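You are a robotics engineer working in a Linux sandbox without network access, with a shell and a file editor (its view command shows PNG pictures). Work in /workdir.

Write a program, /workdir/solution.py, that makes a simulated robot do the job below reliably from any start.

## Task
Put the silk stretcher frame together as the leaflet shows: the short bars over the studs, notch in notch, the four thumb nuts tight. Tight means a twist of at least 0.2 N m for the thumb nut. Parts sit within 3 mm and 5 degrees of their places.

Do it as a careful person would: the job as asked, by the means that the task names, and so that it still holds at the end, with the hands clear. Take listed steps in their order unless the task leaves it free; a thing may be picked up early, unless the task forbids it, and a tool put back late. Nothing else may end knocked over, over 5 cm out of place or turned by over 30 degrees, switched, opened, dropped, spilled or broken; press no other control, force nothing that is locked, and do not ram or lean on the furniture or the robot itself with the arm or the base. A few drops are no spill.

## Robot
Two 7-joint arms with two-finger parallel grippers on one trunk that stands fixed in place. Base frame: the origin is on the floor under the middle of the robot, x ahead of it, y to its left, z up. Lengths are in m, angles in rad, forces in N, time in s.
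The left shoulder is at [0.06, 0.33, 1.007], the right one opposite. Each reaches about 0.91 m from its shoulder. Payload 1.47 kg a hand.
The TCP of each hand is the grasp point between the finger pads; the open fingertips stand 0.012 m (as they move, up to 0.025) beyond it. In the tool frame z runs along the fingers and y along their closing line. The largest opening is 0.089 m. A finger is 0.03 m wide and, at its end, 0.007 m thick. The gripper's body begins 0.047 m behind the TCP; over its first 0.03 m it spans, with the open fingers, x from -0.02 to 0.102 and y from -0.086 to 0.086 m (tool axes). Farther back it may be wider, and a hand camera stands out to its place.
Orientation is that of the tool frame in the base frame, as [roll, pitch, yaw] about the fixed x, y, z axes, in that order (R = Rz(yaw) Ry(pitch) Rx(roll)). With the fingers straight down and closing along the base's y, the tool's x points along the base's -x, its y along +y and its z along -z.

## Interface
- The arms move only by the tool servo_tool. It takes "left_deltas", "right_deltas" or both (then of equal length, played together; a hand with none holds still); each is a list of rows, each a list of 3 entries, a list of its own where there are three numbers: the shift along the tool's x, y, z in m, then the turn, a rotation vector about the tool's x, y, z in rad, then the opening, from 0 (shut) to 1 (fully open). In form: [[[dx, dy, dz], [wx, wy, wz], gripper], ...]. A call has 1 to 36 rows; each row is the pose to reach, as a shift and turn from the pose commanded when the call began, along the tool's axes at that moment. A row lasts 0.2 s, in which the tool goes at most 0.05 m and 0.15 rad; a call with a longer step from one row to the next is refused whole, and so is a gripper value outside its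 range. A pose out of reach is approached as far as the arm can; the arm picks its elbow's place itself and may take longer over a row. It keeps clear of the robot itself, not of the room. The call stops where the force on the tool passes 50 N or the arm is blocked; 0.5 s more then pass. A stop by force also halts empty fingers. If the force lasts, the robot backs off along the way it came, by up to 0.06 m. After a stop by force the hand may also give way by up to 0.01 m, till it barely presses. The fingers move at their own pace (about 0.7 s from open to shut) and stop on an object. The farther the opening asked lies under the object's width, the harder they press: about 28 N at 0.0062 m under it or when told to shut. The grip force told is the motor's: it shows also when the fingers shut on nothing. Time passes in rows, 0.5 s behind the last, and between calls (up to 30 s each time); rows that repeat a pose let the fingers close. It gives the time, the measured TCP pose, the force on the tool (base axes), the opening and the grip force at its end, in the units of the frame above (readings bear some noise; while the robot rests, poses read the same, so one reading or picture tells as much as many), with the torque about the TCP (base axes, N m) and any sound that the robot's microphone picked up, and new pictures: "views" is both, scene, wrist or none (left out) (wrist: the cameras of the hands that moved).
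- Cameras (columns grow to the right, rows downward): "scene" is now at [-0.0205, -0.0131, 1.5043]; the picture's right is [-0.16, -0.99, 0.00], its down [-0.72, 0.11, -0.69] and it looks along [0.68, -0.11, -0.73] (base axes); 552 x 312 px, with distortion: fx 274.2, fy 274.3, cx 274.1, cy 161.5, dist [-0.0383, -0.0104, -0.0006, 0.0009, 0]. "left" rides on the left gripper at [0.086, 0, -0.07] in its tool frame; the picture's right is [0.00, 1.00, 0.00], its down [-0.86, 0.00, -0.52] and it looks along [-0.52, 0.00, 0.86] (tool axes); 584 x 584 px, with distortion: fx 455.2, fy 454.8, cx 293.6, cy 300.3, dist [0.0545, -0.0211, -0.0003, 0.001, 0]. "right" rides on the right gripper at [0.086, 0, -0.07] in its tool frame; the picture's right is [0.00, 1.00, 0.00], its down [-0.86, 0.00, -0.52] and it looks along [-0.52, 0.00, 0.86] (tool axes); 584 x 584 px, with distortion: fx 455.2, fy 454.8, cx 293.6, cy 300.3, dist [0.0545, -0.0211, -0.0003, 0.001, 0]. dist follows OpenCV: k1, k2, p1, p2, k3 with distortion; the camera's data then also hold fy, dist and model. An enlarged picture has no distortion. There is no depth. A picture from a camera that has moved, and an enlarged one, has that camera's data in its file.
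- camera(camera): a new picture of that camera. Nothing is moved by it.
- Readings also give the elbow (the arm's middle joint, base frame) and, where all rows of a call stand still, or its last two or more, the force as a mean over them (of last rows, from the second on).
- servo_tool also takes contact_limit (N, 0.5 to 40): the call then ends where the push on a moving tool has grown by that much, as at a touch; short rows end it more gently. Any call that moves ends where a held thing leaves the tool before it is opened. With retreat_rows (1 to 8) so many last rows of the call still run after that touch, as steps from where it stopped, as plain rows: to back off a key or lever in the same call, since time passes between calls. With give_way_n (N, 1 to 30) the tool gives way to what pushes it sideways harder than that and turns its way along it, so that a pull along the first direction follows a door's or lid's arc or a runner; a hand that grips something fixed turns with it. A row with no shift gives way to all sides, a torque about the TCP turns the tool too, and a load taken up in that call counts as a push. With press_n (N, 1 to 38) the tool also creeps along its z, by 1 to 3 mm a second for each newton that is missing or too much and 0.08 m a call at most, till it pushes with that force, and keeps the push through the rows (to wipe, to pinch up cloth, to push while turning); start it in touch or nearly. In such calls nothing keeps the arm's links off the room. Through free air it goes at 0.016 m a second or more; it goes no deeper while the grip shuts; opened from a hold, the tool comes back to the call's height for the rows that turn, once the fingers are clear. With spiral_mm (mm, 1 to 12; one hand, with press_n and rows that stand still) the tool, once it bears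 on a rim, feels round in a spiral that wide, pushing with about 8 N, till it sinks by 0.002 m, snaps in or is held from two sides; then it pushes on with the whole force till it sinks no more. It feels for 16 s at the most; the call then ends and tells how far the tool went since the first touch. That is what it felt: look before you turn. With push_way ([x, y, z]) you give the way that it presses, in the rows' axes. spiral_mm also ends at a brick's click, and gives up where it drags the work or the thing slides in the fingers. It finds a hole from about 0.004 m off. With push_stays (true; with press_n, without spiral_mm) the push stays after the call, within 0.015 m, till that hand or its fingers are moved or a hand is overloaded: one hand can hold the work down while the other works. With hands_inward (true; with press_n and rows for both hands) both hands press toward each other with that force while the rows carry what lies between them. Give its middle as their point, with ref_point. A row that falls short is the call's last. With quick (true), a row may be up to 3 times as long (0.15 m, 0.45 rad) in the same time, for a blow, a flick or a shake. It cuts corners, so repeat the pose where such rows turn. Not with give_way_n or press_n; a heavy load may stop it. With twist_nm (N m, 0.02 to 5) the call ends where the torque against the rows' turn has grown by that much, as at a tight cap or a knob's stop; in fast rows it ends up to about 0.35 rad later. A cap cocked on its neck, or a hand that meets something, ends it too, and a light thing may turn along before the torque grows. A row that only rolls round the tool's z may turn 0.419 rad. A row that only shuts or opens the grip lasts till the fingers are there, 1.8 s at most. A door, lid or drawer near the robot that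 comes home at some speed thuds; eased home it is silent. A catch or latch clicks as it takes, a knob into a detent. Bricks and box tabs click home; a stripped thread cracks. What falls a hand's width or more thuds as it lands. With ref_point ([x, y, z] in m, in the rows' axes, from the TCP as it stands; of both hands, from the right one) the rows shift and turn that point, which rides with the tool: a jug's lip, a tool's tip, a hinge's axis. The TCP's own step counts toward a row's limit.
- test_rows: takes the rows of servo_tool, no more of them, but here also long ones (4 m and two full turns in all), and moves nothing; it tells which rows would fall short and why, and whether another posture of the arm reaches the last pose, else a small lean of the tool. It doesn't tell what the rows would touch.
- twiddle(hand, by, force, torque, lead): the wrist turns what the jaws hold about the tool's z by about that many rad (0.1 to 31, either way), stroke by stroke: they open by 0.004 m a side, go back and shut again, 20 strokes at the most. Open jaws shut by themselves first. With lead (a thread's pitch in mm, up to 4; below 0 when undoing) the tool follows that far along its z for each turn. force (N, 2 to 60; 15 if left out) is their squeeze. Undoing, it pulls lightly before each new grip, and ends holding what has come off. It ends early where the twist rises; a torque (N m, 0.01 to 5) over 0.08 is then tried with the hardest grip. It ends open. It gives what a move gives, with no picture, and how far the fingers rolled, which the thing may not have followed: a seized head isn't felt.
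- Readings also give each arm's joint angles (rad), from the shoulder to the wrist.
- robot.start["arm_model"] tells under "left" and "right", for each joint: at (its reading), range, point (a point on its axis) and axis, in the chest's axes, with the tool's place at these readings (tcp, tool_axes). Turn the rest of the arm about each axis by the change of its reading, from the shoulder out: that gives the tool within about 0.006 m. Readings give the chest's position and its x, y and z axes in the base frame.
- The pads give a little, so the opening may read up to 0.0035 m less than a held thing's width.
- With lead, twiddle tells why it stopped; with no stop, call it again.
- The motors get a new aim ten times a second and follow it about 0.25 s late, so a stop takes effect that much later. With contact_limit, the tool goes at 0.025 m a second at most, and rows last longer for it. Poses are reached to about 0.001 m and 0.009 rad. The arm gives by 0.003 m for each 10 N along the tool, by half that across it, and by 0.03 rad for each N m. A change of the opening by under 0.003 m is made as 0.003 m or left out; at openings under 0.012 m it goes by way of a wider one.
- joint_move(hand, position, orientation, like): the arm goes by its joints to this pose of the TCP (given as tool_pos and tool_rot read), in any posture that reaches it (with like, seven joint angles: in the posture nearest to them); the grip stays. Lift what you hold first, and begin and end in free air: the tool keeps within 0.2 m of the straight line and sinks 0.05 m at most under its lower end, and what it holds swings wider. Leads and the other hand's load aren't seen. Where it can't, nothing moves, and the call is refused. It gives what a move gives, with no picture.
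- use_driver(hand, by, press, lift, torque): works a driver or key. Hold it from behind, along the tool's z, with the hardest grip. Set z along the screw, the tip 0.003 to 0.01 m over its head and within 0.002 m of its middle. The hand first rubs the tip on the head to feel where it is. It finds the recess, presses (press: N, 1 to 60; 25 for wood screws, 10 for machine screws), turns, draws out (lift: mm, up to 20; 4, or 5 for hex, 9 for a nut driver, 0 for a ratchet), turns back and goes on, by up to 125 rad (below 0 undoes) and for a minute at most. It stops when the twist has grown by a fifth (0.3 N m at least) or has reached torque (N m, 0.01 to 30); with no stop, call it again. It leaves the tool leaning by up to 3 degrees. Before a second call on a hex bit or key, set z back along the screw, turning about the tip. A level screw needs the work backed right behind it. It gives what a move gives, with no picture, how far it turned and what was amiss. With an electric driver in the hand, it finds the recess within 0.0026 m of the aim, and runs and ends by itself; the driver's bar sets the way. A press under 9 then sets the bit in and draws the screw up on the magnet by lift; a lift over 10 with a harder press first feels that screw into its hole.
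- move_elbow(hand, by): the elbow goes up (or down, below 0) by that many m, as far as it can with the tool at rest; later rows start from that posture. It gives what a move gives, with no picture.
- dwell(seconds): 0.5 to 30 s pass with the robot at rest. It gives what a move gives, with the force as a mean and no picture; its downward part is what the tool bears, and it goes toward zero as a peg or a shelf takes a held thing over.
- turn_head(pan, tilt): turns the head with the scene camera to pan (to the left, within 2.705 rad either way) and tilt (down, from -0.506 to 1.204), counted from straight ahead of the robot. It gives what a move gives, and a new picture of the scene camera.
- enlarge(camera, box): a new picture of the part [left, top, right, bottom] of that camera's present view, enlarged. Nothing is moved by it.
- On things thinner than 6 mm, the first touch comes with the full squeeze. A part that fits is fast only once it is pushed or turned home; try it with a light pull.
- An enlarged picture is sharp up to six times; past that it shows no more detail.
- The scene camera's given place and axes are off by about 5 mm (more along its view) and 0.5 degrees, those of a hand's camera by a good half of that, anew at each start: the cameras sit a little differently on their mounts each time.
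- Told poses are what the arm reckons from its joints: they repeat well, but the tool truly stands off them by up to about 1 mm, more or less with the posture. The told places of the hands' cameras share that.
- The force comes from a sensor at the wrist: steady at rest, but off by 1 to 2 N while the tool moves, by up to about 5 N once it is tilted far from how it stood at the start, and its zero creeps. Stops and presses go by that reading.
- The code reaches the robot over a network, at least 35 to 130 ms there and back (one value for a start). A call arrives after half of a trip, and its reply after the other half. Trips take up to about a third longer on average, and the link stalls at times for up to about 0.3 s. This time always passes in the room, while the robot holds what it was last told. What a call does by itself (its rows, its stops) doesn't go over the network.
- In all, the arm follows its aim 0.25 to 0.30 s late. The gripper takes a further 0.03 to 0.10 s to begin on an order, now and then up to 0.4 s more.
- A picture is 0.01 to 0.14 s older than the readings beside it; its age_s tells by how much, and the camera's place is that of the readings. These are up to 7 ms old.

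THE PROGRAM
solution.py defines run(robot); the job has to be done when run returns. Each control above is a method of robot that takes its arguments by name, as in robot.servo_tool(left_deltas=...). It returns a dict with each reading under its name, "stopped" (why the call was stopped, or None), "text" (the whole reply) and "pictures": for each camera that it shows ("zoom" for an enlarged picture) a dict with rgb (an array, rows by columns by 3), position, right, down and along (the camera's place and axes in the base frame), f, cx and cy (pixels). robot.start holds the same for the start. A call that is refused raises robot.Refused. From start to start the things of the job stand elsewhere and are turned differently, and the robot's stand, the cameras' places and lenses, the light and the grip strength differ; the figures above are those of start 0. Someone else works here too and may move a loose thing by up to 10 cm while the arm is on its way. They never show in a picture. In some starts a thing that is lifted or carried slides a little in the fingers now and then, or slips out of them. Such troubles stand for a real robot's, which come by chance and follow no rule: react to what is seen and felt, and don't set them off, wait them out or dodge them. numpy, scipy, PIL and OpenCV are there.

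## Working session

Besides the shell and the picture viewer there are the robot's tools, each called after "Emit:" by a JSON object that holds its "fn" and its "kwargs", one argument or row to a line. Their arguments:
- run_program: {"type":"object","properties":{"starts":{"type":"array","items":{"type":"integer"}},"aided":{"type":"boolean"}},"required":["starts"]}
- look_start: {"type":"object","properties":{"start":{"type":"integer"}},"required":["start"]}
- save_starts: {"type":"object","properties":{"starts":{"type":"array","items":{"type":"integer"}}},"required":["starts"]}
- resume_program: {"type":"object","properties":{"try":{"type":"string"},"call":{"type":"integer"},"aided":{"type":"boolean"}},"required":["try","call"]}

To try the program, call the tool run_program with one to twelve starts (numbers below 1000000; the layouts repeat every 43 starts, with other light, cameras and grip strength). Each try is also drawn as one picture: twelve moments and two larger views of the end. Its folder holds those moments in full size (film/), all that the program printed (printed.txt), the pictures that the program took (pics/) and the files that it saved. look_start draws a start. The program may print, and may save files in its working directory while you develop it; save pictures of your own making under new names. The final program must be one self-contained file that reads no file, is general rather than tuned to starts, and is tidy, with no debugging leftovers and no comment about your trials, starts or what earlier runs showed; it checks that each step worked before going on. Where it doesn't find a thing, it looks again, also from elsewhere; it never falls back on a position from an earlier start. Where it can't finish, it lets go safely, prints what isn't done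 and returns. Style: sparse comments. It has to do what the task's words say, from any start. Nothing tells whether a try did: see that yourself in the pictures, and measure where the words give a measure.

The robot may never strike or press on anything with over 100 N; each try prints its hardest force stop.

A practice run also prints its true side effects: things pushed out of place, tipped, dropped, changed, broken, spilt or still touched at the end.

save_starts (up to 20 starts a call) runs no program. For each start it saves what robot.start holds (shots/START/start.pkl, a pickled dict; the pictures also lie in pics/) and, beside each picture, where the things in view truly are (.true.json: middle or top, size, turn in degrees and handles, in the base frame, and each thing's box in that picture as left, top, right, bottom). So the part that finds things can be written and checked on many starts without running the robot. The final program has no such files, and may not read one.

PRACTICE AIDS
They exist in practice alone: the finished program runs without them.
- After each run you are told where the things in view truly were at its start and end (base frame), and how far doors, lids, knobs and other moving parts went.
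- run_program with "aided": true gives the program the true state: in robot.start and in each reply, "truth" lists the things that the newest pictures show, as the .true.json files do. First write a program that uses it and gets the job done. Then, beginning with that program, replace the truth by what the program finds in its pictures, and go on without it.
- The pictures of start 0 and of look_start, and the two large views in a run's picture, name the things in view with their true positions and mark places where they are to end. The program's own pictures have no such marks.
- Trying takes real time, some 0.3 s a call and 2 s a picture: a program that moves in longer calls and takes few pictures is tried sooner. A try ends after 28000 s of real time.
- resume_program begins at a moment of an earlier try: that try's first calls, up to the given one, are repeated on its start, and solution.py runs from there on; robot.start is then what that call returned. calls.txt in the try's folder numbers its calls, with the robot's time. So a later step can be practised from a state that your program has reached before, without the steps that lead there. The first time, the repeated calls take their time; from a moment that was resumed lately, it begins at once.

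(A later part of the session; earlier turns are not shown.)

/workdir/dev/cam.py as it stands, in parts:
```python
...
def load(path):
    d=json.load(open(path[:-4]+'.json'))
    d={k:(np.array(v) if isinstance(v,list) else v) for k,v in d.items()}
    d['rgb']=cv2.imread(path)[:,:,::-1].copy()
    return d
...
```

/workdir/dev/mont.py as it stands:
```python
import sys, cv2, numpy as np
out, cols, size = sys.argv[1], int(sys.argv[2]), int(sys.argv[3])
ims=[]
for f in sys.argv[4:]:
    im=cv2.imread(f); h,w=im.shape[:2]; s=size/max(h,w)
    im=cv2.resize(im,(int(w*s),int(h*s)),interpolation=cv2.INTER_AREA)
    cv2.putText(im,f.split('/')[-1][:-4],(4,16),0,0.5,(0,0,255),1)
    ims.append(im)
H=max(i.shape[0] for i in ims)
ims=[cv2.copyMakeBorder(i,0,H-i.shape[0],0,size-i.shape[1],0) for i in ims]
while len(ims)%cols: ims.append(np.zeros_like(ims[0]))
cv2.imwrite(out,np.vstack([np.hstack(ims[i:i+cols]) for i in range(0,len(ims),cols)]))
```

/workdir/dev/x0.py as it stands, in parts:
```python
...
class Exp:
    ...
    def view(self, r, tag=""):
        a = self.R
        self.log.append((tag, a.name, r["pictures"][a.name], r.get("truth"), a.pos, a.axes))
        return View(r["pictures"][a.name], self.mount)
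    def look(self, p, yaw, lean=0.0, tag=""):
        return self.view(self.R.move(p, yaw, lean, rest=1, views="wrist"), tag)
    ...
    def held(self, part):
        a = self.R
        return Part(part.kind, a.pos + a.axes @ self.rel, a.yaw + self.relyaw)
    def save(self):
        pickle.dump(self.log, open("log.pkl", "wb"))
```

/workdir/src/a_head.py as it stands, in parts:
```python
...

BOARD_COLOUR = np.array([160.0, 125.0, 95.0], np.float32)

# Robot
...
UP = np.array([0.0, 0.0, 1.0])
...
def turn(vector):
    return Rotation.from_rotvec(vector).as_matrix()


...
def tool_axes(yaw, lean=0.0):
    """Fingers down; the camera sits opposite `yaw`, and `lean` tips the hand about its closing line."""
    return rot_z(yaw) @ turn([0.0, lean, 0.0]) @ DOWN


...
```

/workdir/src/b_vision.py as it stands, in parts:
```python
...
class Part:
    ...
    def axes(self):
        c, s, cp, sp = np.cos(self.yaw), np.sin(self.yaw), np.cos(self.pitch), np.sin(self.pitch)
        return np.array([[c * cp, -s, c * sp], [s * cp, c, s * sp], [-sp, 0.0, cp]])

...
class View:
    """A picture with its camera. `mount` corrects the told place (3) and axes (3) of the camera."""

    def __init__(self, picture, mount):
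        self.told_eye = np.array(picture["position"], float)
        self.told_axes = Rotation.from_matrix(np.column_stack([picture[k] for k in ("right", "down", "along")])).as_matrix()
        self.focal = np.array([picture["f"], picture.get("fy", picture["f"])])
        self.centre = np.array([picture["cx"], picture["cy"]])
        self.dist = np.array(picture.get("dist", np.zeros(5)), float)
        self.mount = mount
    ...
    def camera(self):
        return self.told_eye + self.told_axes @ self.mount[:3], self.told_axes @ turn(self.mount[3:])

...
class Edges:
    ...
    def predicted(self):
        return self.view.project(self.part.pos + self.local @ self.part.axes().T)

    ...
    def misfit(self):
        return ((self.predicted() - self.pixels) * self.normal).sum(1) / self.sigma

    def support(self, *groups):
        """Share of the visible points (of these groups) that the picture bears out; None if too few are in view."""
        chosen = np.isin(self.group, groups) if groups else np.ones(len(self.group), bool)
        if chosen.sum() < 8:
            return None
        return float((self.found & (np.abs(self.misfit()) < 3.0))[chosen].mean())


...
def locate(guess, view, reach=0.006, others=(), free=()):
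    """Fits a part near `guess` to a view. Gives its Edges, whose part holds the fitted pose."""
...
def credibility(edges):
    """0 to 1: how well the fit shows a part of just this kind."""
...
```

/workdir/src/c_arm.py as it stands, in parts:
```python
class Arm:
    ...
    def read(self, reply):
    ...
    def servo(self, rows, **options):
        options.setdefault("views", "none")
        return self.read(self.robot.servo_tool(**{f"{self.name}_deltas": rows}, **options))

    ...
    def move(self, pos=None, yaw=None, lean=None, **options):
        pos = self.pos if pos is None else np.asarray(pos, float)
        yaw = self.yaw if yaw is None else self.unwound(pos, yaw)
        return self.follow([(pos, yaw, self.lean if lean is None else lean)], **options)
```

View /workdir/dev/m.png

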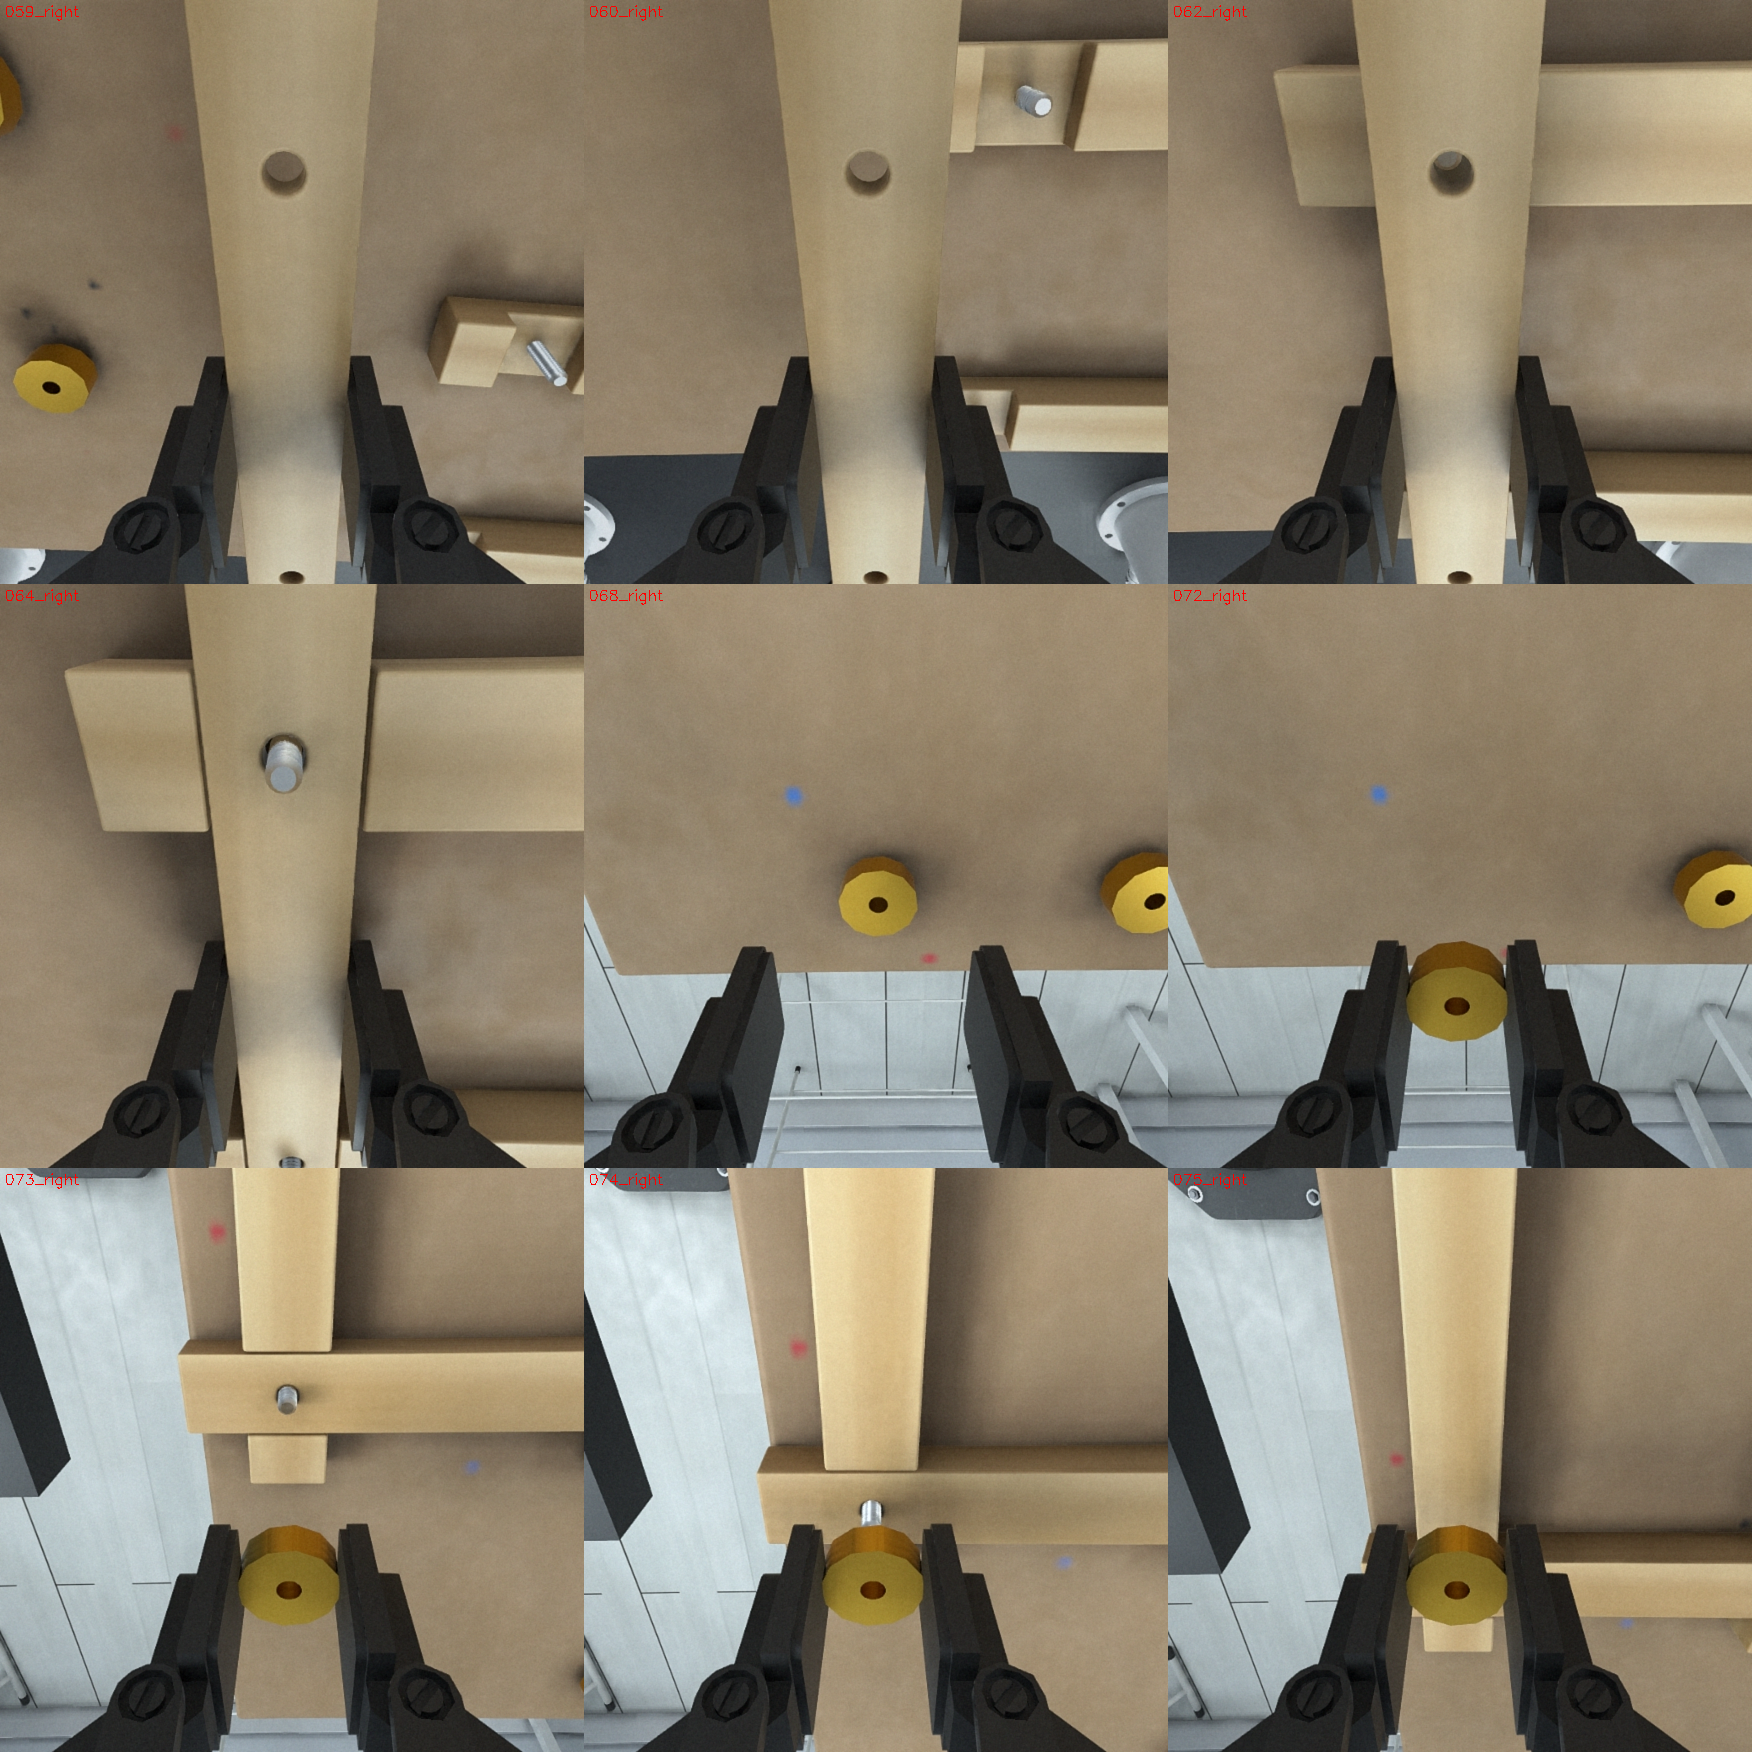

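```bash
cd /workdir && cat > dev/x4.py <<'EOF'
def run(robot):
    E = Exp(robot); R, L = E.R, E.L
    E.mount[:] = np.array([1.6, -2.08, 0.16, -5.62, -1.53, 4.27]) * 1e-3; E.level = lv = 0.89976
    R.opening = 0.0
    s = np.array([0.3732, -0.3045, lv])
    v = E.look(s + [0, -0.025, 0.08], -np.pi / 2, tag="stud")
    n = Part("nut", R.pos - [0, 0, 0.0311])
    e = locate(n, v, 0.002); E.rel = R.axes.T @ (e.part.pos - R.pos); print("rel", E.rel * 1e3, credibility(e))
    e = locate(Part("stud", s), v, 0.0); s = e.part.pos; print("stud", s * 1e3, e.support())
    yaw = np.pi
    tgt = s - tool_axes(yaw) @ E.rel
    E.relyaw = 0
    R.move(tgt + [0, 0, 0.04], yaw)
    r = R.move(tgt + [0, 0, 0.032], yaw, rest=1, views="wrist"); E.view(r, "hover")
    print("hover", (E.held(n).pos - s) * 1e3)
    r = R.move(tgt + [0, 0, 0.018], yaw, step=0.002, contact_limit=4, views="wrist"); E.view(r, "in")
    print("ended", (E.held(n).pos - s) * 1e3, R.force, R.torque, r["stopped"])
    for k in range(3):
        r = R.read(robot.twiddle(hand="right", by=3.14 * (1, 2, 6)[k], force=15, torque=0.3, lead=1.0))
        print({k: v for k, v in r.items() if not k.startswith(("left", "pict", "truth", "chest", "head", "text"))})
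        print(r["text"][:400])
        print("after", (E.held(n).pos - s) * 1e3, R.yaw)
        E.view(robot.camera(camera="right"), "tw")
    E.save()
EOF
cat src/a_head.py src/b_vision.py src/c_arm.py dev/x0.py dev/x4.py > solution.py
```

```text
(no output)
```

Emit:
{"fn": "resume_program", "kwargs": {
  "try": "011_start5",
  "call": 58
}}

```text
start 5: the program ran to its end; ended at 201 s after 10 calls; force stops 0; side effects: none; picture: runs/012_start5/film.png
truly, at the start (base frame, m): long frame bar middle [0.535, -0.172, 0.914], turned -81.0 degrees; long frame bar middle [0.427, -0.199, 0.914], turned 91.0 degrees; short frame bar middle [0.517, 0.016, 0.909], turned 5.0 degrees; short frame bar middle [0.475, -0.406, 0.909], turned -9.0 degrees; thumb nut middle [0.579, 0.111, 0.907], turned 99.0 degrees; thumb nut middle [0.542, -0.475, 0.907], turned -107.0 degrees; thumb nut middle [0.478, 0.105, 0.907], turned 112.0 degrees; thumb nut middle [0.45, -0.475, 0.907], turned -8.0 degrees
truly, at the end (base frame, m): long frame bar middle [0.506, -0.19, 0.914], turned -91.0 degrees; long frame bar middle [0.377, -0.189, 0.914], turned 89.0 degrees; short frame bar middle [0.444, -0.075, 0.909], turned 0.0 degrees; short frame bar middle [0.439, -0.305, 0.909], turned 0.0 degrees; thumb nut middle [0.579, 0.111, 0.907], turned 99.0 degrees; thumb nut middle [0.478, 0.105, 0.907], turned 112.0 degrees; thumb nut middle [0.375, -0.304, 0.927], turned -153.0 degrees; frame leaflet middle [0.749, -0.25, 1.02], turned -90.0 degrees
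'right_mean force': [-0.41, -0.11, 0.15], 'right_torque': [0.02, -0.07, 0.0], 'right_width': 0.0408, 'right_grip_force': 0.1, 'right_joint angles': [-0.307, -0.56, 0.346, 2.56, 0.204, 1.127, 3.044], 'right_elbow': [-0.0429, -0.2791, 1.2818], 'fingers rolled': 3.142, 'strokes': 2}
time_s: 113.1
left_tool_pos: [0.3206, 0.4503, 1.1502]
left_tool_rot: [3.142, -0.004, -1.942]
left_force: [-0.2, 0.2, 0.2]
left_mean force: [-0.3, 0.1, 0.2]
left_torque: [-0.03, -0.04, -0.01]
left_width: 0.0888
left_grip_force: 0.1
left_joint angles: [0.45, -0.737, -0.499, 2.025, -0.332, 1.778, -1.948]
left_elbow: [-0.0748, 0.423, 1.2551]
right_tool_pos: [0.3728, -0.3042, 0.9539]
right_tool_rot: [3
after [-0.33 -1.34 23.04] -0.0036142094747342313
{'stopped': None, 'time_s': 140.6, 'right_tool_pos': [0.3739, -0.3044, 0.9529], 'right_tool_rot': [3.142, 0.002, -3.138], 'right_force': [-0.2, -0.3, 0.0], 'right_mean force': [-0.26, -0.22, 0.22], 'right_torque': [0.05, -0.03, 0.0], 'right_width': 0.0404, 'right_grip_force': 0.1, 'right_joint angles': [-0.984, -0.876, 0.873, 2.524, 0.651, 1.33, 2.627], 'right_elbow': [-0.0191, -0.138, 1.2201], 'fingers rolled': 6.283, 'strokes': 3}
time_s: 140.6
left_tool_pos: [0.3206, 0.4503, 1.1502]
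left_tool_rot: [3.142, -0.004, -1.942]
left_force: [-0.3, 0.1, 0.0]
left_mean force: [-0.15, 0.06, -0.01]
left_torque: [-0.01, -0.04, 0.0]
left_width: 0.0888
left_grip_force: 0.1
left_joint angles: [0.449, -0.737, -0.499, 2.025, -0.332, 1.778, -1.948]
left_elbow: [-0.0748, 0.423, 1.2551]
right_tool_pos: [0.3739, -0.3044, 0.9529]
right_tool_rot:
after [ 1.02 -1.66 22.04] 0.0035918388974707227
{'stopped': None, 'time_s': 201.1, 'right_tool_pos': [0.3734, -0.3023, 0.9512], 'right_tool_rot': [-3.133, 0.007, 2.444], 'right_force': [-0.1, 0.0, 0.2], 'right_mean force': [-0.13, -0.12, 0.18], 'right_torque': [0.01, -0.02, 0.0], 'right_width': 0.0404, 'right_grip_force': 0.0, 'right_joint angles': [-1.326, -1.288, 0.993, 2.477, 0.934, 1.667, 3.058], 'right_elbow': [0.0369, -0.054, 1.116], 'fingers rolled': 16.406, 'strokes': 6}
time_s: 201.1
left_tool_pos: [0.3206, 0.4502, 1.1502]
left_tool_rot: [3.142, -0.004, -1.942]
left_force: [-0.5, -0.2, 0.3]
left_mean force: [-0.46, -0.27, 0.26]
left_torque: [0.03, -0.07, -0.01]
left_width: 0.0888
left_grip_force: 0.0
left_joint angles: [0.449, -0.737, -0.499, 2.025, -0.332, 1.778, -1.948]
left_elbow: [-0.0748, 0.423, 1.2551]
right_tool_pos: [0.3734, -0.3023, 0.9512]
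right_tool_ro
after [-0.05  0.05 20.35] -0.6976528031539995
```

```bash
cd /workdir && head -5 runs/012_start5/printed.txt | cut -c1-400; tail -12 runs/012_start5/calls.txt; python dev/mont.py dev/m.png 3 480 $(ls runs/012_start5/pics/*right.png | tail -6)
```

```text
rel [-0.33 -0.67 31.1 ] 0.9583333333333333
stud [ 373.27 -303.42  899.76] 0.9473684210526315
hover [-0.72 -0.1  31.44]
ended [ 0.08  0.1  23.54] [-0.2  0.2  0.5] [-0.01 -0.09  0.01] stopped in row 6 (right hand): the force on the tool changed by as much as was asked; the commanded pose now lies on the row's line, as far along as the tool got
{'stopped': None, 'time_s': 113.1, 'right_tool_pos': [0.3728, -0.3042, 0.9539], 'right_tool_rot': [3.138, -0.006, 3.138], 'right_force': [-0.4, -0.1, 0.1], 'right_mean force': [-0.41, -0.11, 0.15], 'right_torque': [0.02, -0.07, 0.0], 'right_width': 0.0408, 'right_grip_force': 0.1, 'right_joint angles': [-0.307, -0.56, 0.346, 2.56, 0.204, 1.127, 3.044], 'right_elbow': [-0.0429, -0.2791, 1.2818], 'f
57 96.3 s servo_tool
58 97.6 s servo_tool
59 98.8 s servo_tool
60 102.0 s servo_tool
61 103.0 s servo_tool
62 104.9 s servo_tool
63 113.1 s twiddle
64 113.2 s camera
65 140.6 s twiddle
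66 140.6 s camera
67 201.1 s twiddle
68 201.2 s camera
```

View /workdir/dev/m.png

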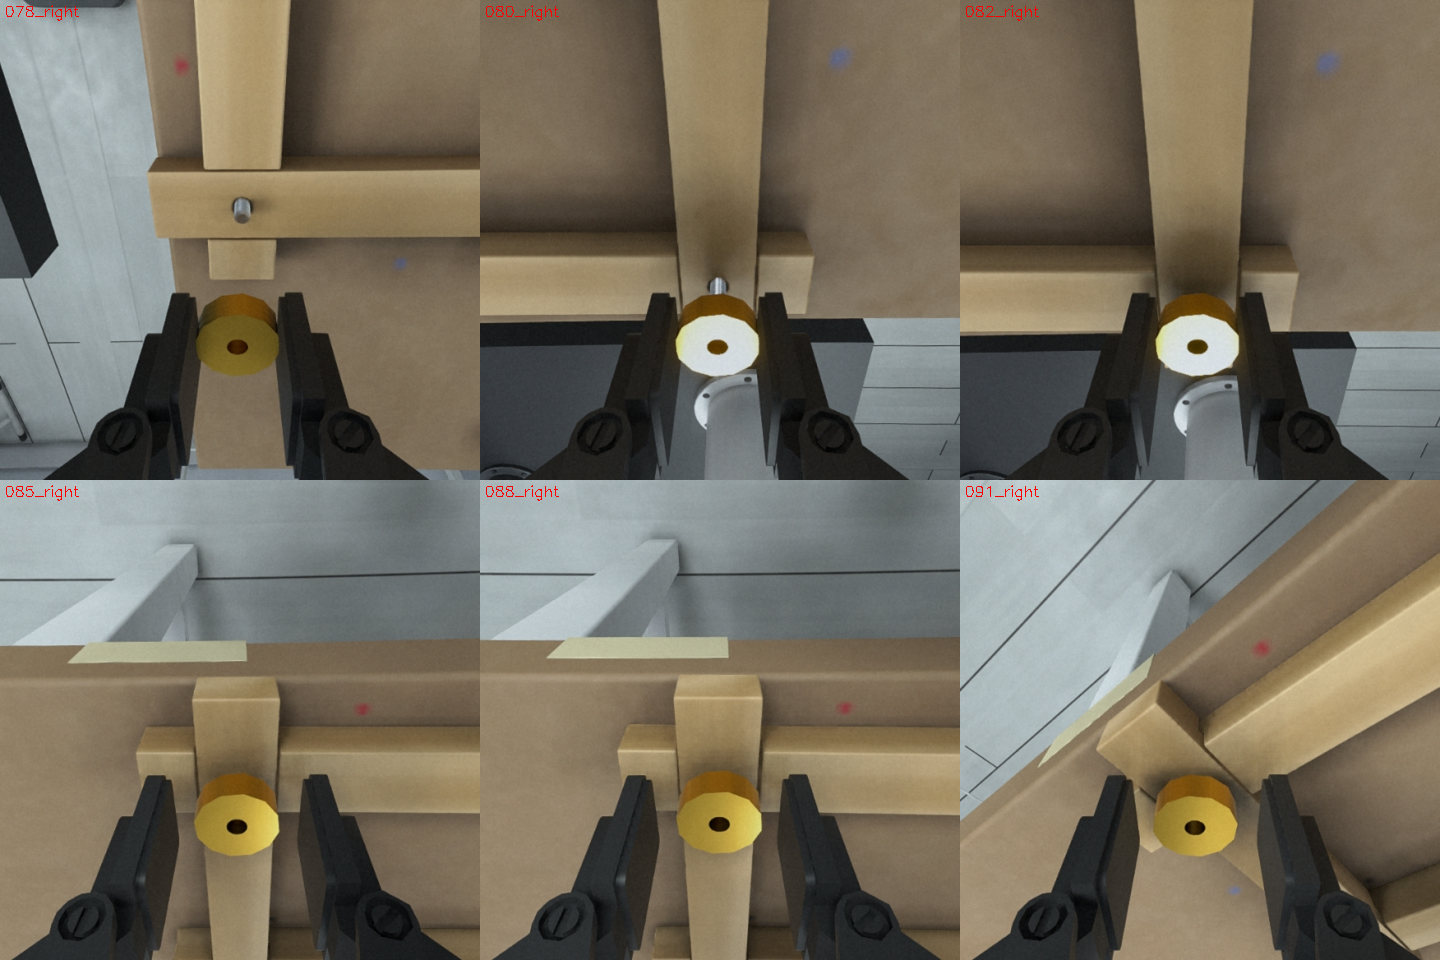

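View /workdir/runs/012_start5/film.png

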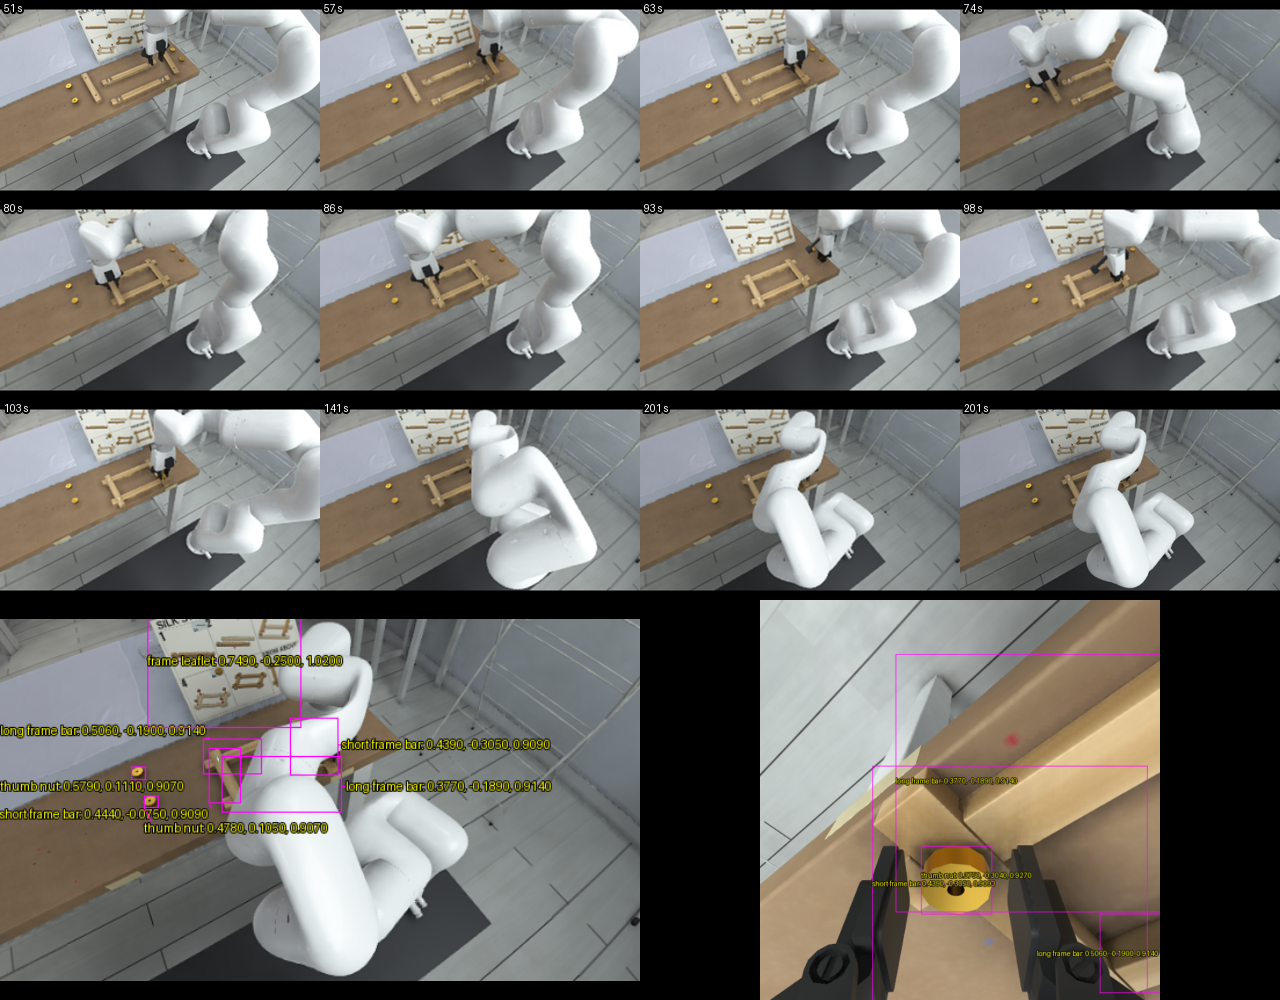

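```bash
cd /workdir && cat > dev/x5.py <<'EOF'
def run(robot):
    E = Exp(robot); R, L = E.R, E.L
    E.mount[:] = np.array([1.6, -2.08, 0.16, -5.62, -1.53, 4.27]) * 1e-3; E.level = lv = 0.89976
    def roll(by, dz, g, n, **o):
        return R.servo([[[0, 0, dz * k / n], [0, 0, by * k / n], g] for k in range(1, n + 1)], **o)
    def grip(g):
        return R.servo([[[0, 0, 0], [0, 0, 0], g]])
    op = 0.038 / 0.089
    r = roll(1.5, 0.00025, 0.0, 4, twist_nm=0.08); total = 1.5
    for k in range(16):
        grip(op); roll(-3.0, 0, op, 8); grip(0.0)
        y0 = R.yaw
        r = roll(3.0, 0.0005, 0.0, 8, twist_nm=0.08); total += y0 - R.yaw
        print(k, f"t {r['time_s']:.0f} turns {total/6.283:.2f}", R.pos * 1e3, R.force, R.torque, np.array(r["right_elbow"]), R.width, (r["stopped"] or "")[:90])
        if r["stopped"]: break
    v = E.view(robot.camera(camera="right"))
    grip(op); roll(R.yaw - 4.6, 0, op, 8); r = grip(0.0); print("regrip", R.torque, R.force, r["right_grip_force"])
    for k in range(14):
        r = roll(0.04, 0, 0.0, 1)
        print(f"yaw {R.yaw:.3f}", R.force, R.torque, end=" | ")
        if abs(R.torque[2]) > 0.4: break
    grip(op)
    E.view(robot.camera(camera="right"))
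    E.save()
EOF
cat src/a_head.py src/b_vision.py src/c_arm.py dev/x0.py dev/x5.py > solution.py
```

```text
(no output)
```

Emit:
{"fn": "resume_program", "kwargs": {
  "try": "012_start5",
  "call": 62
}}

```text
start 5: the program ran to its end; ended at 203 s after 69 calls; force stops 0; side effects: none; picture: runs/013_start5/film.png
truly, at the start (base frame, m): long frame bar middle [0.535, -0.172, 0.914], turned -81.0 degrees; long frame bar middle [0.427, -0.199, 0.914], turned 91.0 degrees; short frame bar middle [0.517, 0.016, 0.909], turned 5.0 degrees; short frame bar middle [0.475, -0.406, 0.909], turned -9.0 degrees; thumb nut middle [0.579, 0.111, 0.907], turned 99.0 degrees; thumb nut middle [0.542, -0.475, 0.907], turned -107.0 degrees; thumb nut middle [0.478, 0.105, 0.907], turned 112.0 degrees; thumb nut middle [0.45, -0.475, 0.907], turned -8.0 degrees
truly, at the end (base frame, m): long frame bar middle [0.513, -0.198, 0.914], turned -94.0 degrees; long frame bar middle [0.383, -0.19, 0.914], turned 85.0 degrees; short frame bar middle [0.457, -0.08, 0.909], turned -4.0 degrees; short frame bar middle [0.439, -0.309, 0.909], turned -4.0 degrees; thumb nut middle [0.579, 0.111, 0.907], turned 99.0 degrees; thumb nut middle [0.478, 0.105, 0.907], turned 112.0 degrees; thumb nut middle [0.374, -0.304, 0.925], turned -106.0 degrees; frame leaflet middle [0.749, -0.25, 1.02], turned -90.0 degrees
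0 t 113 turns 0.72 [ 373.7 -304.   954.4] [ 0.  -0.2  0.3] [ 0.05 -0.13 -0.01] [-0.04 -0.37  1.28] 0.0268 
1 t 120 turns 1.19 [ 373.2 -304.4  953. ] [-0.7 -0.5 -0.1] [ 0.02 -0.09  0.  ] [-0.04 -0.37  1.28] 0.0268 
2 t 127 turns 1.67 [ 373.3 -304.2  952.9] [-0.5  0.3  0.7] [ 0.   -0.08  0.03] [-0.04 -0.37  1.29] 0.0248 
3 t 134 turns 2.15 [ 373.2 -304.3  952.1] [-0.9 -0.3  0.7] [-0.01 -0.06  0.03] [-0.04 -0.37  1.29] 0.026 
4 t 140 turns 2.63 [ 373.6 -303.9  951.9] [0.4 0.  0.4] [-0.01 -0.1   0.01] [-0.04 -0.37  1.29] 0.0268 
5 t 146 turns 3.11 [ 373.4 -304.1  951.6] [-1.3 -0.5  0.8] [ 0.03 -0.08  0.03] [-0.04 -0.37  1.29] 0.0268 
6 t 153 turns 3.58 [ 373.4 -303.9  951.3] [-1.   0.1  0.7] [ 0.02 -0.04  0.01] [-0.04 -0.37  1.29] 0.0264 
7 t 160 turns 4.06 [ 373.7 -304.   950.8] [-0.5 -0.7  0.3] [ 0.01 -0.08  0.02] [-0.04 -0.37  1.29] 0.0248 
8 t 166 turns 4.54 [ 373.3 -304.1  950.2] [ 0.  -0.2  0.1] [ 0.05 -0.08 -0.03] [-0.04 -0.37  1.29] 0.0248 
9 t 173 turns 5.02 [ 373.  -303.9  949.3] [-0.7 -0.1  0.5] [ 0.05 -0.06 -0.03] [-0.04 -0.37  1.29] 0.0248 
10 t 179 turns 5.50 [ 373.5 -304.   948.5] [-0.3 -0.2  0.2] [ 0.11 -0.07 -0.03] [-0.04 -0.37  1.29] 0.0248 
11 t 186 turns 5.95 [ 373.3 -304.2  948.5] [ 0.9 -0.6  0.4] [ 0.02 -0.09 -0.13] [-0.04 -0.37  1.29] 0.0248 stopped in row 8 (right hand): the torque grew by the amount asked; the commanded pose is 
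regrip [0.07 0.   0.02] [-0.3 -0.2  0.3] 24.8
yaw 4.570 [-0.4 -0.1  0.3] [ 0.06 -0.02  0.18] | yaw 4.528 [ 0.1 -0.3  0.3] [ 0.05 -0.02  0.2 ] | yaw 4.486 [0.  0.  0.5] [ 0.04 -0.02  0.13] | yaw 4.444 [ 0.1 -0.3  0.5] [ 0.04 -0.01  0.12] | yaw 4.400 [ 0.  -0.1  0.4] [ 0.03 -0.03  0.11] | yaw 4.360 [-0.1 -0.3  0.2] [ 0.05 -0.04  0.09] | yaw 4.323 [ 0.2 -0.1  0.3] [ 0.04 -0.01  0.04] | yaw 4.277 [-0.3 -1.1  0.6] [ 0.05 -0.02  0.  ] | yaw 4.238 [-0.4  0.   0.4] [ 0.01 -0.03  0.  ] | yaw 4.198 [-0.1  0.   0.4] [ 0.03 -0.01 -0.03] | yaw 4.156 [ 0.2 -0.2  0.3] [ 0.06  0.01 -0.09] | yaw 4.116 [-0.1  0.   0.2] [0.08 0.   0.04] | yaw 4.085 [-0.3  0.1  0.7] [ 0.08 -0.01  0.12] | yaw 4.043 [ 0.1 -1.   0.4] [ 0.07 -0.02  0.12] |
```

```bash
cd /workdir && sed -n '108,118p' runs/013_start5/calls.txt; cat > dev/x6.py <<'EOF'
def run(robot):
    E = Exp(robot); R, L = E.R, E.L
    def roll(by, dz, g, n, rest=0, **o):
        return R.servo([[[0, 0, dz * min(k, n) / n], [0, 0, by * min(k, n) / n], g] for k in range(1, n + 1 + rest)], **o)
    def show(r):
        t = r["truth"]
        nut = [x["yaw"] for x in t if "nut" in x["name"] and x["centre"][2] > 0.92]
        bar = [x["yaw"] for x in t if "short" in x["name"]]
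        print(f"yaw {np.degrees(R.yaw):.1f} nut {nut} bar {bar} w {R.width*1e3:.1f} g {r['right_grip_force']}", R.force, R.torque)
    show(roll(0, 0, 0.0, 1, views="wrist"))
    for k in range(18):
        show(roll(0.04, 0, 0.0, 1, rest=2, views="wrist"))
EOF
cat src/a_head.py src/b_vision.py src/c_arm.py dev/x0.py dev/x6.py > solution.py
```

```text
108 180.0 s servo_tool
109 182.2 s servo_tool
110 183.2 s servo_tool
111 185.6 s servo_tool
112 185.6 s camera
113 186.9 s servo_tool
114 189.1 s servo_tool
115 190.3 s servo_tool
116 191.0 s servo_tool
117 191.8 s servo_tool
118 192.6 s servo_tool
```

Emit:
{"fn": "resume_program", "kwargs": {
  "try": "013_start5",
  "call": 115,
  "aided": true
}}

```text
start 5: the program ran to its end; ended at 213 s after 19 calls; force stops 0; side effects: frame nut is still touched; picture: runs/014_start5/film.png
truly, at the start (base frame, m): long frame bar middle [0.535, -0.172, 0.914], turned -81.0 degrees; long frame bar middle [0.427, -0.199, 0.914], turned 91.0 degrees; short frame bar middle [0.517, 0.016, 0.909], turned 5.0 degrees; short frame bar middle [0.475, -0.406, 0.909], turned -9.0 degrees; thumb nut middle [0.579, 0.111, 0.907], turned 99.0 degrees; thumb nut middle [0.542, -0.475, 0.907], turned -107.0 degrees; thumb nut middle [0.478, 0.105, 0.907], turned 112.0 degrees; thumb nut middle [0.45, -0.475, 0.907], turned -8.0 degrees
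truly, at the end (base frame, m): long frame bar middle [0.526, -0.218, 0.914], turned -102.0 degrees; long frame bar middle [0.399, -0.191, 0.914], turned 78.0 degrees; short frame bar middle [0.486, -0.092, 0.909], turned -12.0 degrees; short frame bar middle [0.438, -0.317, 0.909], turned -12.0 degrees; thumb nut middle [0.579, 0.111, 0.907], turned 99.0 degrees; thumb nut middle [0.478, 0.105, 0.907], turned 112.0 degrees; thumb nut middle [0.374, -0.304, 0.925], turned -115.0 degrees; frame leaflet middle [0.749, -0.25, 1.02], turned -90.0 degrees
yaw 263.7 nut [-101.0] bar [0.0, 1.0] w 26.8 g 24.7 [-0.3 -0.3  0.3] [ 0.02 -0.02  0.04]
yaw 261.6 nut [-103.0] bar [-1.0, -1.0] w 26.8 g 24.5 [-0.1 -0.2  0.4] [ 0.01 -0.02  0.21]
yaw 259.0 nut [-103.0] bar [-1.0, -1.0] w 26.8 g 24.6 [0.1 0.3 0.3] [ 0.06 -0.03  0.15]
yaw 256.8 nut [-103.0] bar [-1.0, -1.0] w 26.8 g 24.9 [-0.2 -0.5  0.6] [ 0.06 -0.02  0.14]
yaw 254.4 nut [-103.0] bar [-1.0, -1.0] w 26.8 g 25.1 [0.  0.  0.5] [-0.01 -0.04  0.11]
yaw 252.0 nut [-103.0] bar [-1.0, -1.0] w 26.8 g 24.8 [-0.1 -0.1  0.6] [ 0.05 -0.01  0.1 ]
yaw 249.8 nut [-103.0] bar [-1.0, -1.0] w 26.8 g 25.1 [-0.1 -0.1  0.4] [ 0.05 -0.02  0.06]
yaw 247.5 nut [-103.0] bar [-1.0, -1.0] w 26.4 g 24.2 [0.1 0.3 0.2] [ 0.06 -0.02  0.05]
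yaw 245.2 nut [-103.0] bar [-1.0, -1.0] w 26.4 g 24.7 [0.  0.  0.3] [ 0.03 -0.01  0.01]
yaw 243.0 nut [-103.0] bar [-1.0, -1.0] w 26.0 g 25.0 [-0.3 -0.6  0.4] [ 0.02 -0.03  0.  ]
yaw 240.7 nut [-103.0] bar [-1.0, -1.0] w 26.0 g 24.7 [-0.1  0.   0.4] [ 0.03 -0.03 -0.04]
yaw 238.3 nut [-103.0] bar [-1.0, -1.0] w 25.6 g 24.7 [0.1 0.  0.2] [ 0.05 -0.02 -0.09]
yaw 236.0 nut [-103.0] bar [-1.0, -1.0] w 25.2 g 25.2 [-0.3 -0.3  0.5] [ 0.05 -0.03 -0.03]
yaw 234.1 nut [-104.0] bar [-2.0, -2.0] w 24.8 g 24.9 [-0.6  0.8  0.2] [ 0.08 -0.02  0.12]
yaw 231.5 nut [-106.0] bar [-4.0, -4.0] w 24.8 g 24.9 [ 0.7 -0.8  0.2] [0.11 0.03 0.03]
yaw 229.5 nut [-108.0] bar [-5.0, -5.0] w 24.8 g 25.1 [ 0.  -0.2  0.4] [ 0.02 -0.01  0.18]
yaw 226.9 nut [-110.0] bar [-8.0, -8.0] w 24.8 g 24.4 [-0.3  0.3  0.5] [ 0.01 -0.06  0.14]
yaw 225.0 nut [-112.0] bar [-9.0, -9.0] w 24.8 g 24.4 [-0.6  0.1  0.3] [ 0.01 -0.09  0.25]
yaw 222.4 nut [-115.0] bar [-12.0, -12.0] w 24.8 g 24.6 [-0.9 -0.1  0.4] [-0.08 -0.09  0.14]
```

```bash
cd /workdir && python - <<'EOF'
import re
a=open('src/a_head.py').read()
a=a.replace('''BOARD_COLOUR = np.array([160.0, 125.0, 95.0], np.float32)
''','''# Heights count from the bench top. Its rough height serves until each arm has measured it.
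BENCH_HEIGHT = 0.9
BOARD_COLOUR = np.array([160.0, 125.0, 95.0], np.float32)
''')
open('src/a_head.py','w').write(a)
b=open('src/b_vision.py').read()
b=b.replace('''`mount` corrects the told place (3) and axes (3) of the camera."""''','''`mount` holds corrections to its place (3) and axes (3), and the bench height."""''')
b=b.replace('''        return self.told_eye + self.told_axes @ self.mount[:3], self.told_axes @ turn(self.mount[3:])''','''        eye = self.told_eye + self.told_axes @ self.mount[:3] - self.mount[6] * UP
        return eye, self.told_axes @ turn(self.mount[3:6])''')
open('src/b_vision.py','w').write(b)
EOF
cat > dev/viz.py <<'EOF'
def draw(edges_list, rgb, z=2):
    im = cv2.resize(np.ascontiguousarray(np.asarray(rgb)[..., ::-1]), None, fx=z, fy=z, interpolation=cv2.INTER_CUBIC)
    for e in edges_list:
        if not len(e.local): continue
        ok = e.found & (np.abs(e.misfit()) < 3)
        for p, k in zip(e.predicted(), ok):
            cv2.circle(im, (int((p[0] + .5) * z), int((p[1] + .5) * z)), 1, (0, 160, 0) if k else (0, 0, 255), -1)
    return im
def loadpic(path):
    import json
    from PIL import Image
    d = json.load(open(path[:-4] + '.json')); d['rgb'] = np.array(Image.open(path).convert('RGB'))
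    return d
EOF
cat runs/009_start5/pics/038_right.json | head -c 600; cat > dev/t3.py <<'EOF'
import sys,pickle
exec(open('src/a_head.py').read()+open('src/b_vision.py').read()+open('dev/viz.py').read())
np.set_printoptions(precision=2,suppress=True,linewidth=200)
mount=np.r_[np.array([1.6, -2.08, 0.16, -5.62, -1.53, 4.27]) * 1e-3,0.89976]
lf, lr = Part("long", [0.3746, -0.1895, 0], 1.564), Part("long", [0.5048, -0.1895, 0], 1.568)
sa, sb = Part("short",[0.4385,-0.3045,0],0), Part("short",[0.4415,-0.075,0],0)
ims=[]
for f,parts in (('009_start5/pics/038',[lf,lr]),('009_start5/pics/037',[lf,lr]),('011_start5/pics/073',[lf,sa]),('012_start5/pics/078',[lf,sa])):
    pic=loadpic(f'runs/{f}_right.png'); v=View(pic,mount)
    es=[locate(p,v,0.003) for p in parts]
    for e in es: print(f,e.part.kind,e.part.state*1e3,round(credibility(e),2),[None if s is None else round(s,2) for s in map(e.support,range(6))])
    ims.append(draw(es,pic['rgb']))
cv2.imwrite('dev/m.png',cv2.resize(np.vstack([np.hstack(ims[:2]),np.hstack(ims[2:])]),None,fx=0.75,fy=0.75,interpolation=cv2.INTER_AREA))
EOF
python dev/t3.py
```

```text
{"position": [0.5253, -0.304, 1.0704], "right": [-0.0004, -1.0, 0.0008], "down": [-0.8565, 0.0007, 0.5162], "along": [-0.5162, -0.0005, -0.8565], "f": 455.2, "cx": 293.6, "cy": 300.3, "fy": 454.8, "dist": [0.0545, -0.0211, -0.0003, 0.001, 0], "model": "radial", "age_s": 0.09}009_start5/pics/038 long [ 374.05 -189.05    0.   1562.74    0.  ] 0.83 [None, 0.95, None, 1.0, None, 1.0]
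009_start5/pics/038 long [ 504.18 -188.95    0.   1568.47    0.  ] 0.32 [1.0, 1.0, None, 1.0, None, 0.11]
009_start5/pics/037 long [ 374.39 -189.54    0.   1564.11    0.  ] 0.9 [1.0, 1.0, None, 1.0, None, 1.0]
009_start5/pics/037 long [ 504.52 -189.75    0.   1566.63    0.  ] 0.9 [1.0, 1.0, None, 0.97, None, 1.0]
011_start5/pics/073 long [ 374.28 -189.18    0.   1563.96    0.  ] 0.87 [1.0, 1.0, None, 1.0, None, 0.84]
011_start5/pics/073 short [ 438.33 -304.42    0.     -2.72    0.  ] 0.17 [1.0, 0.97, None, 0.0, None, 0.5]
012_start5/pics/078 long [ 374.09 -188.72    0.   1563.69    0.  ] 0.88 [1.0, 1.0, None, 1.0, None, 0.89]
012_start5/pics/078 short [ 441.79 -303.99    0.     -2.59    0.  ] 0.17 [1.0, 1.0, None, 0.0, None, 0.55]
```

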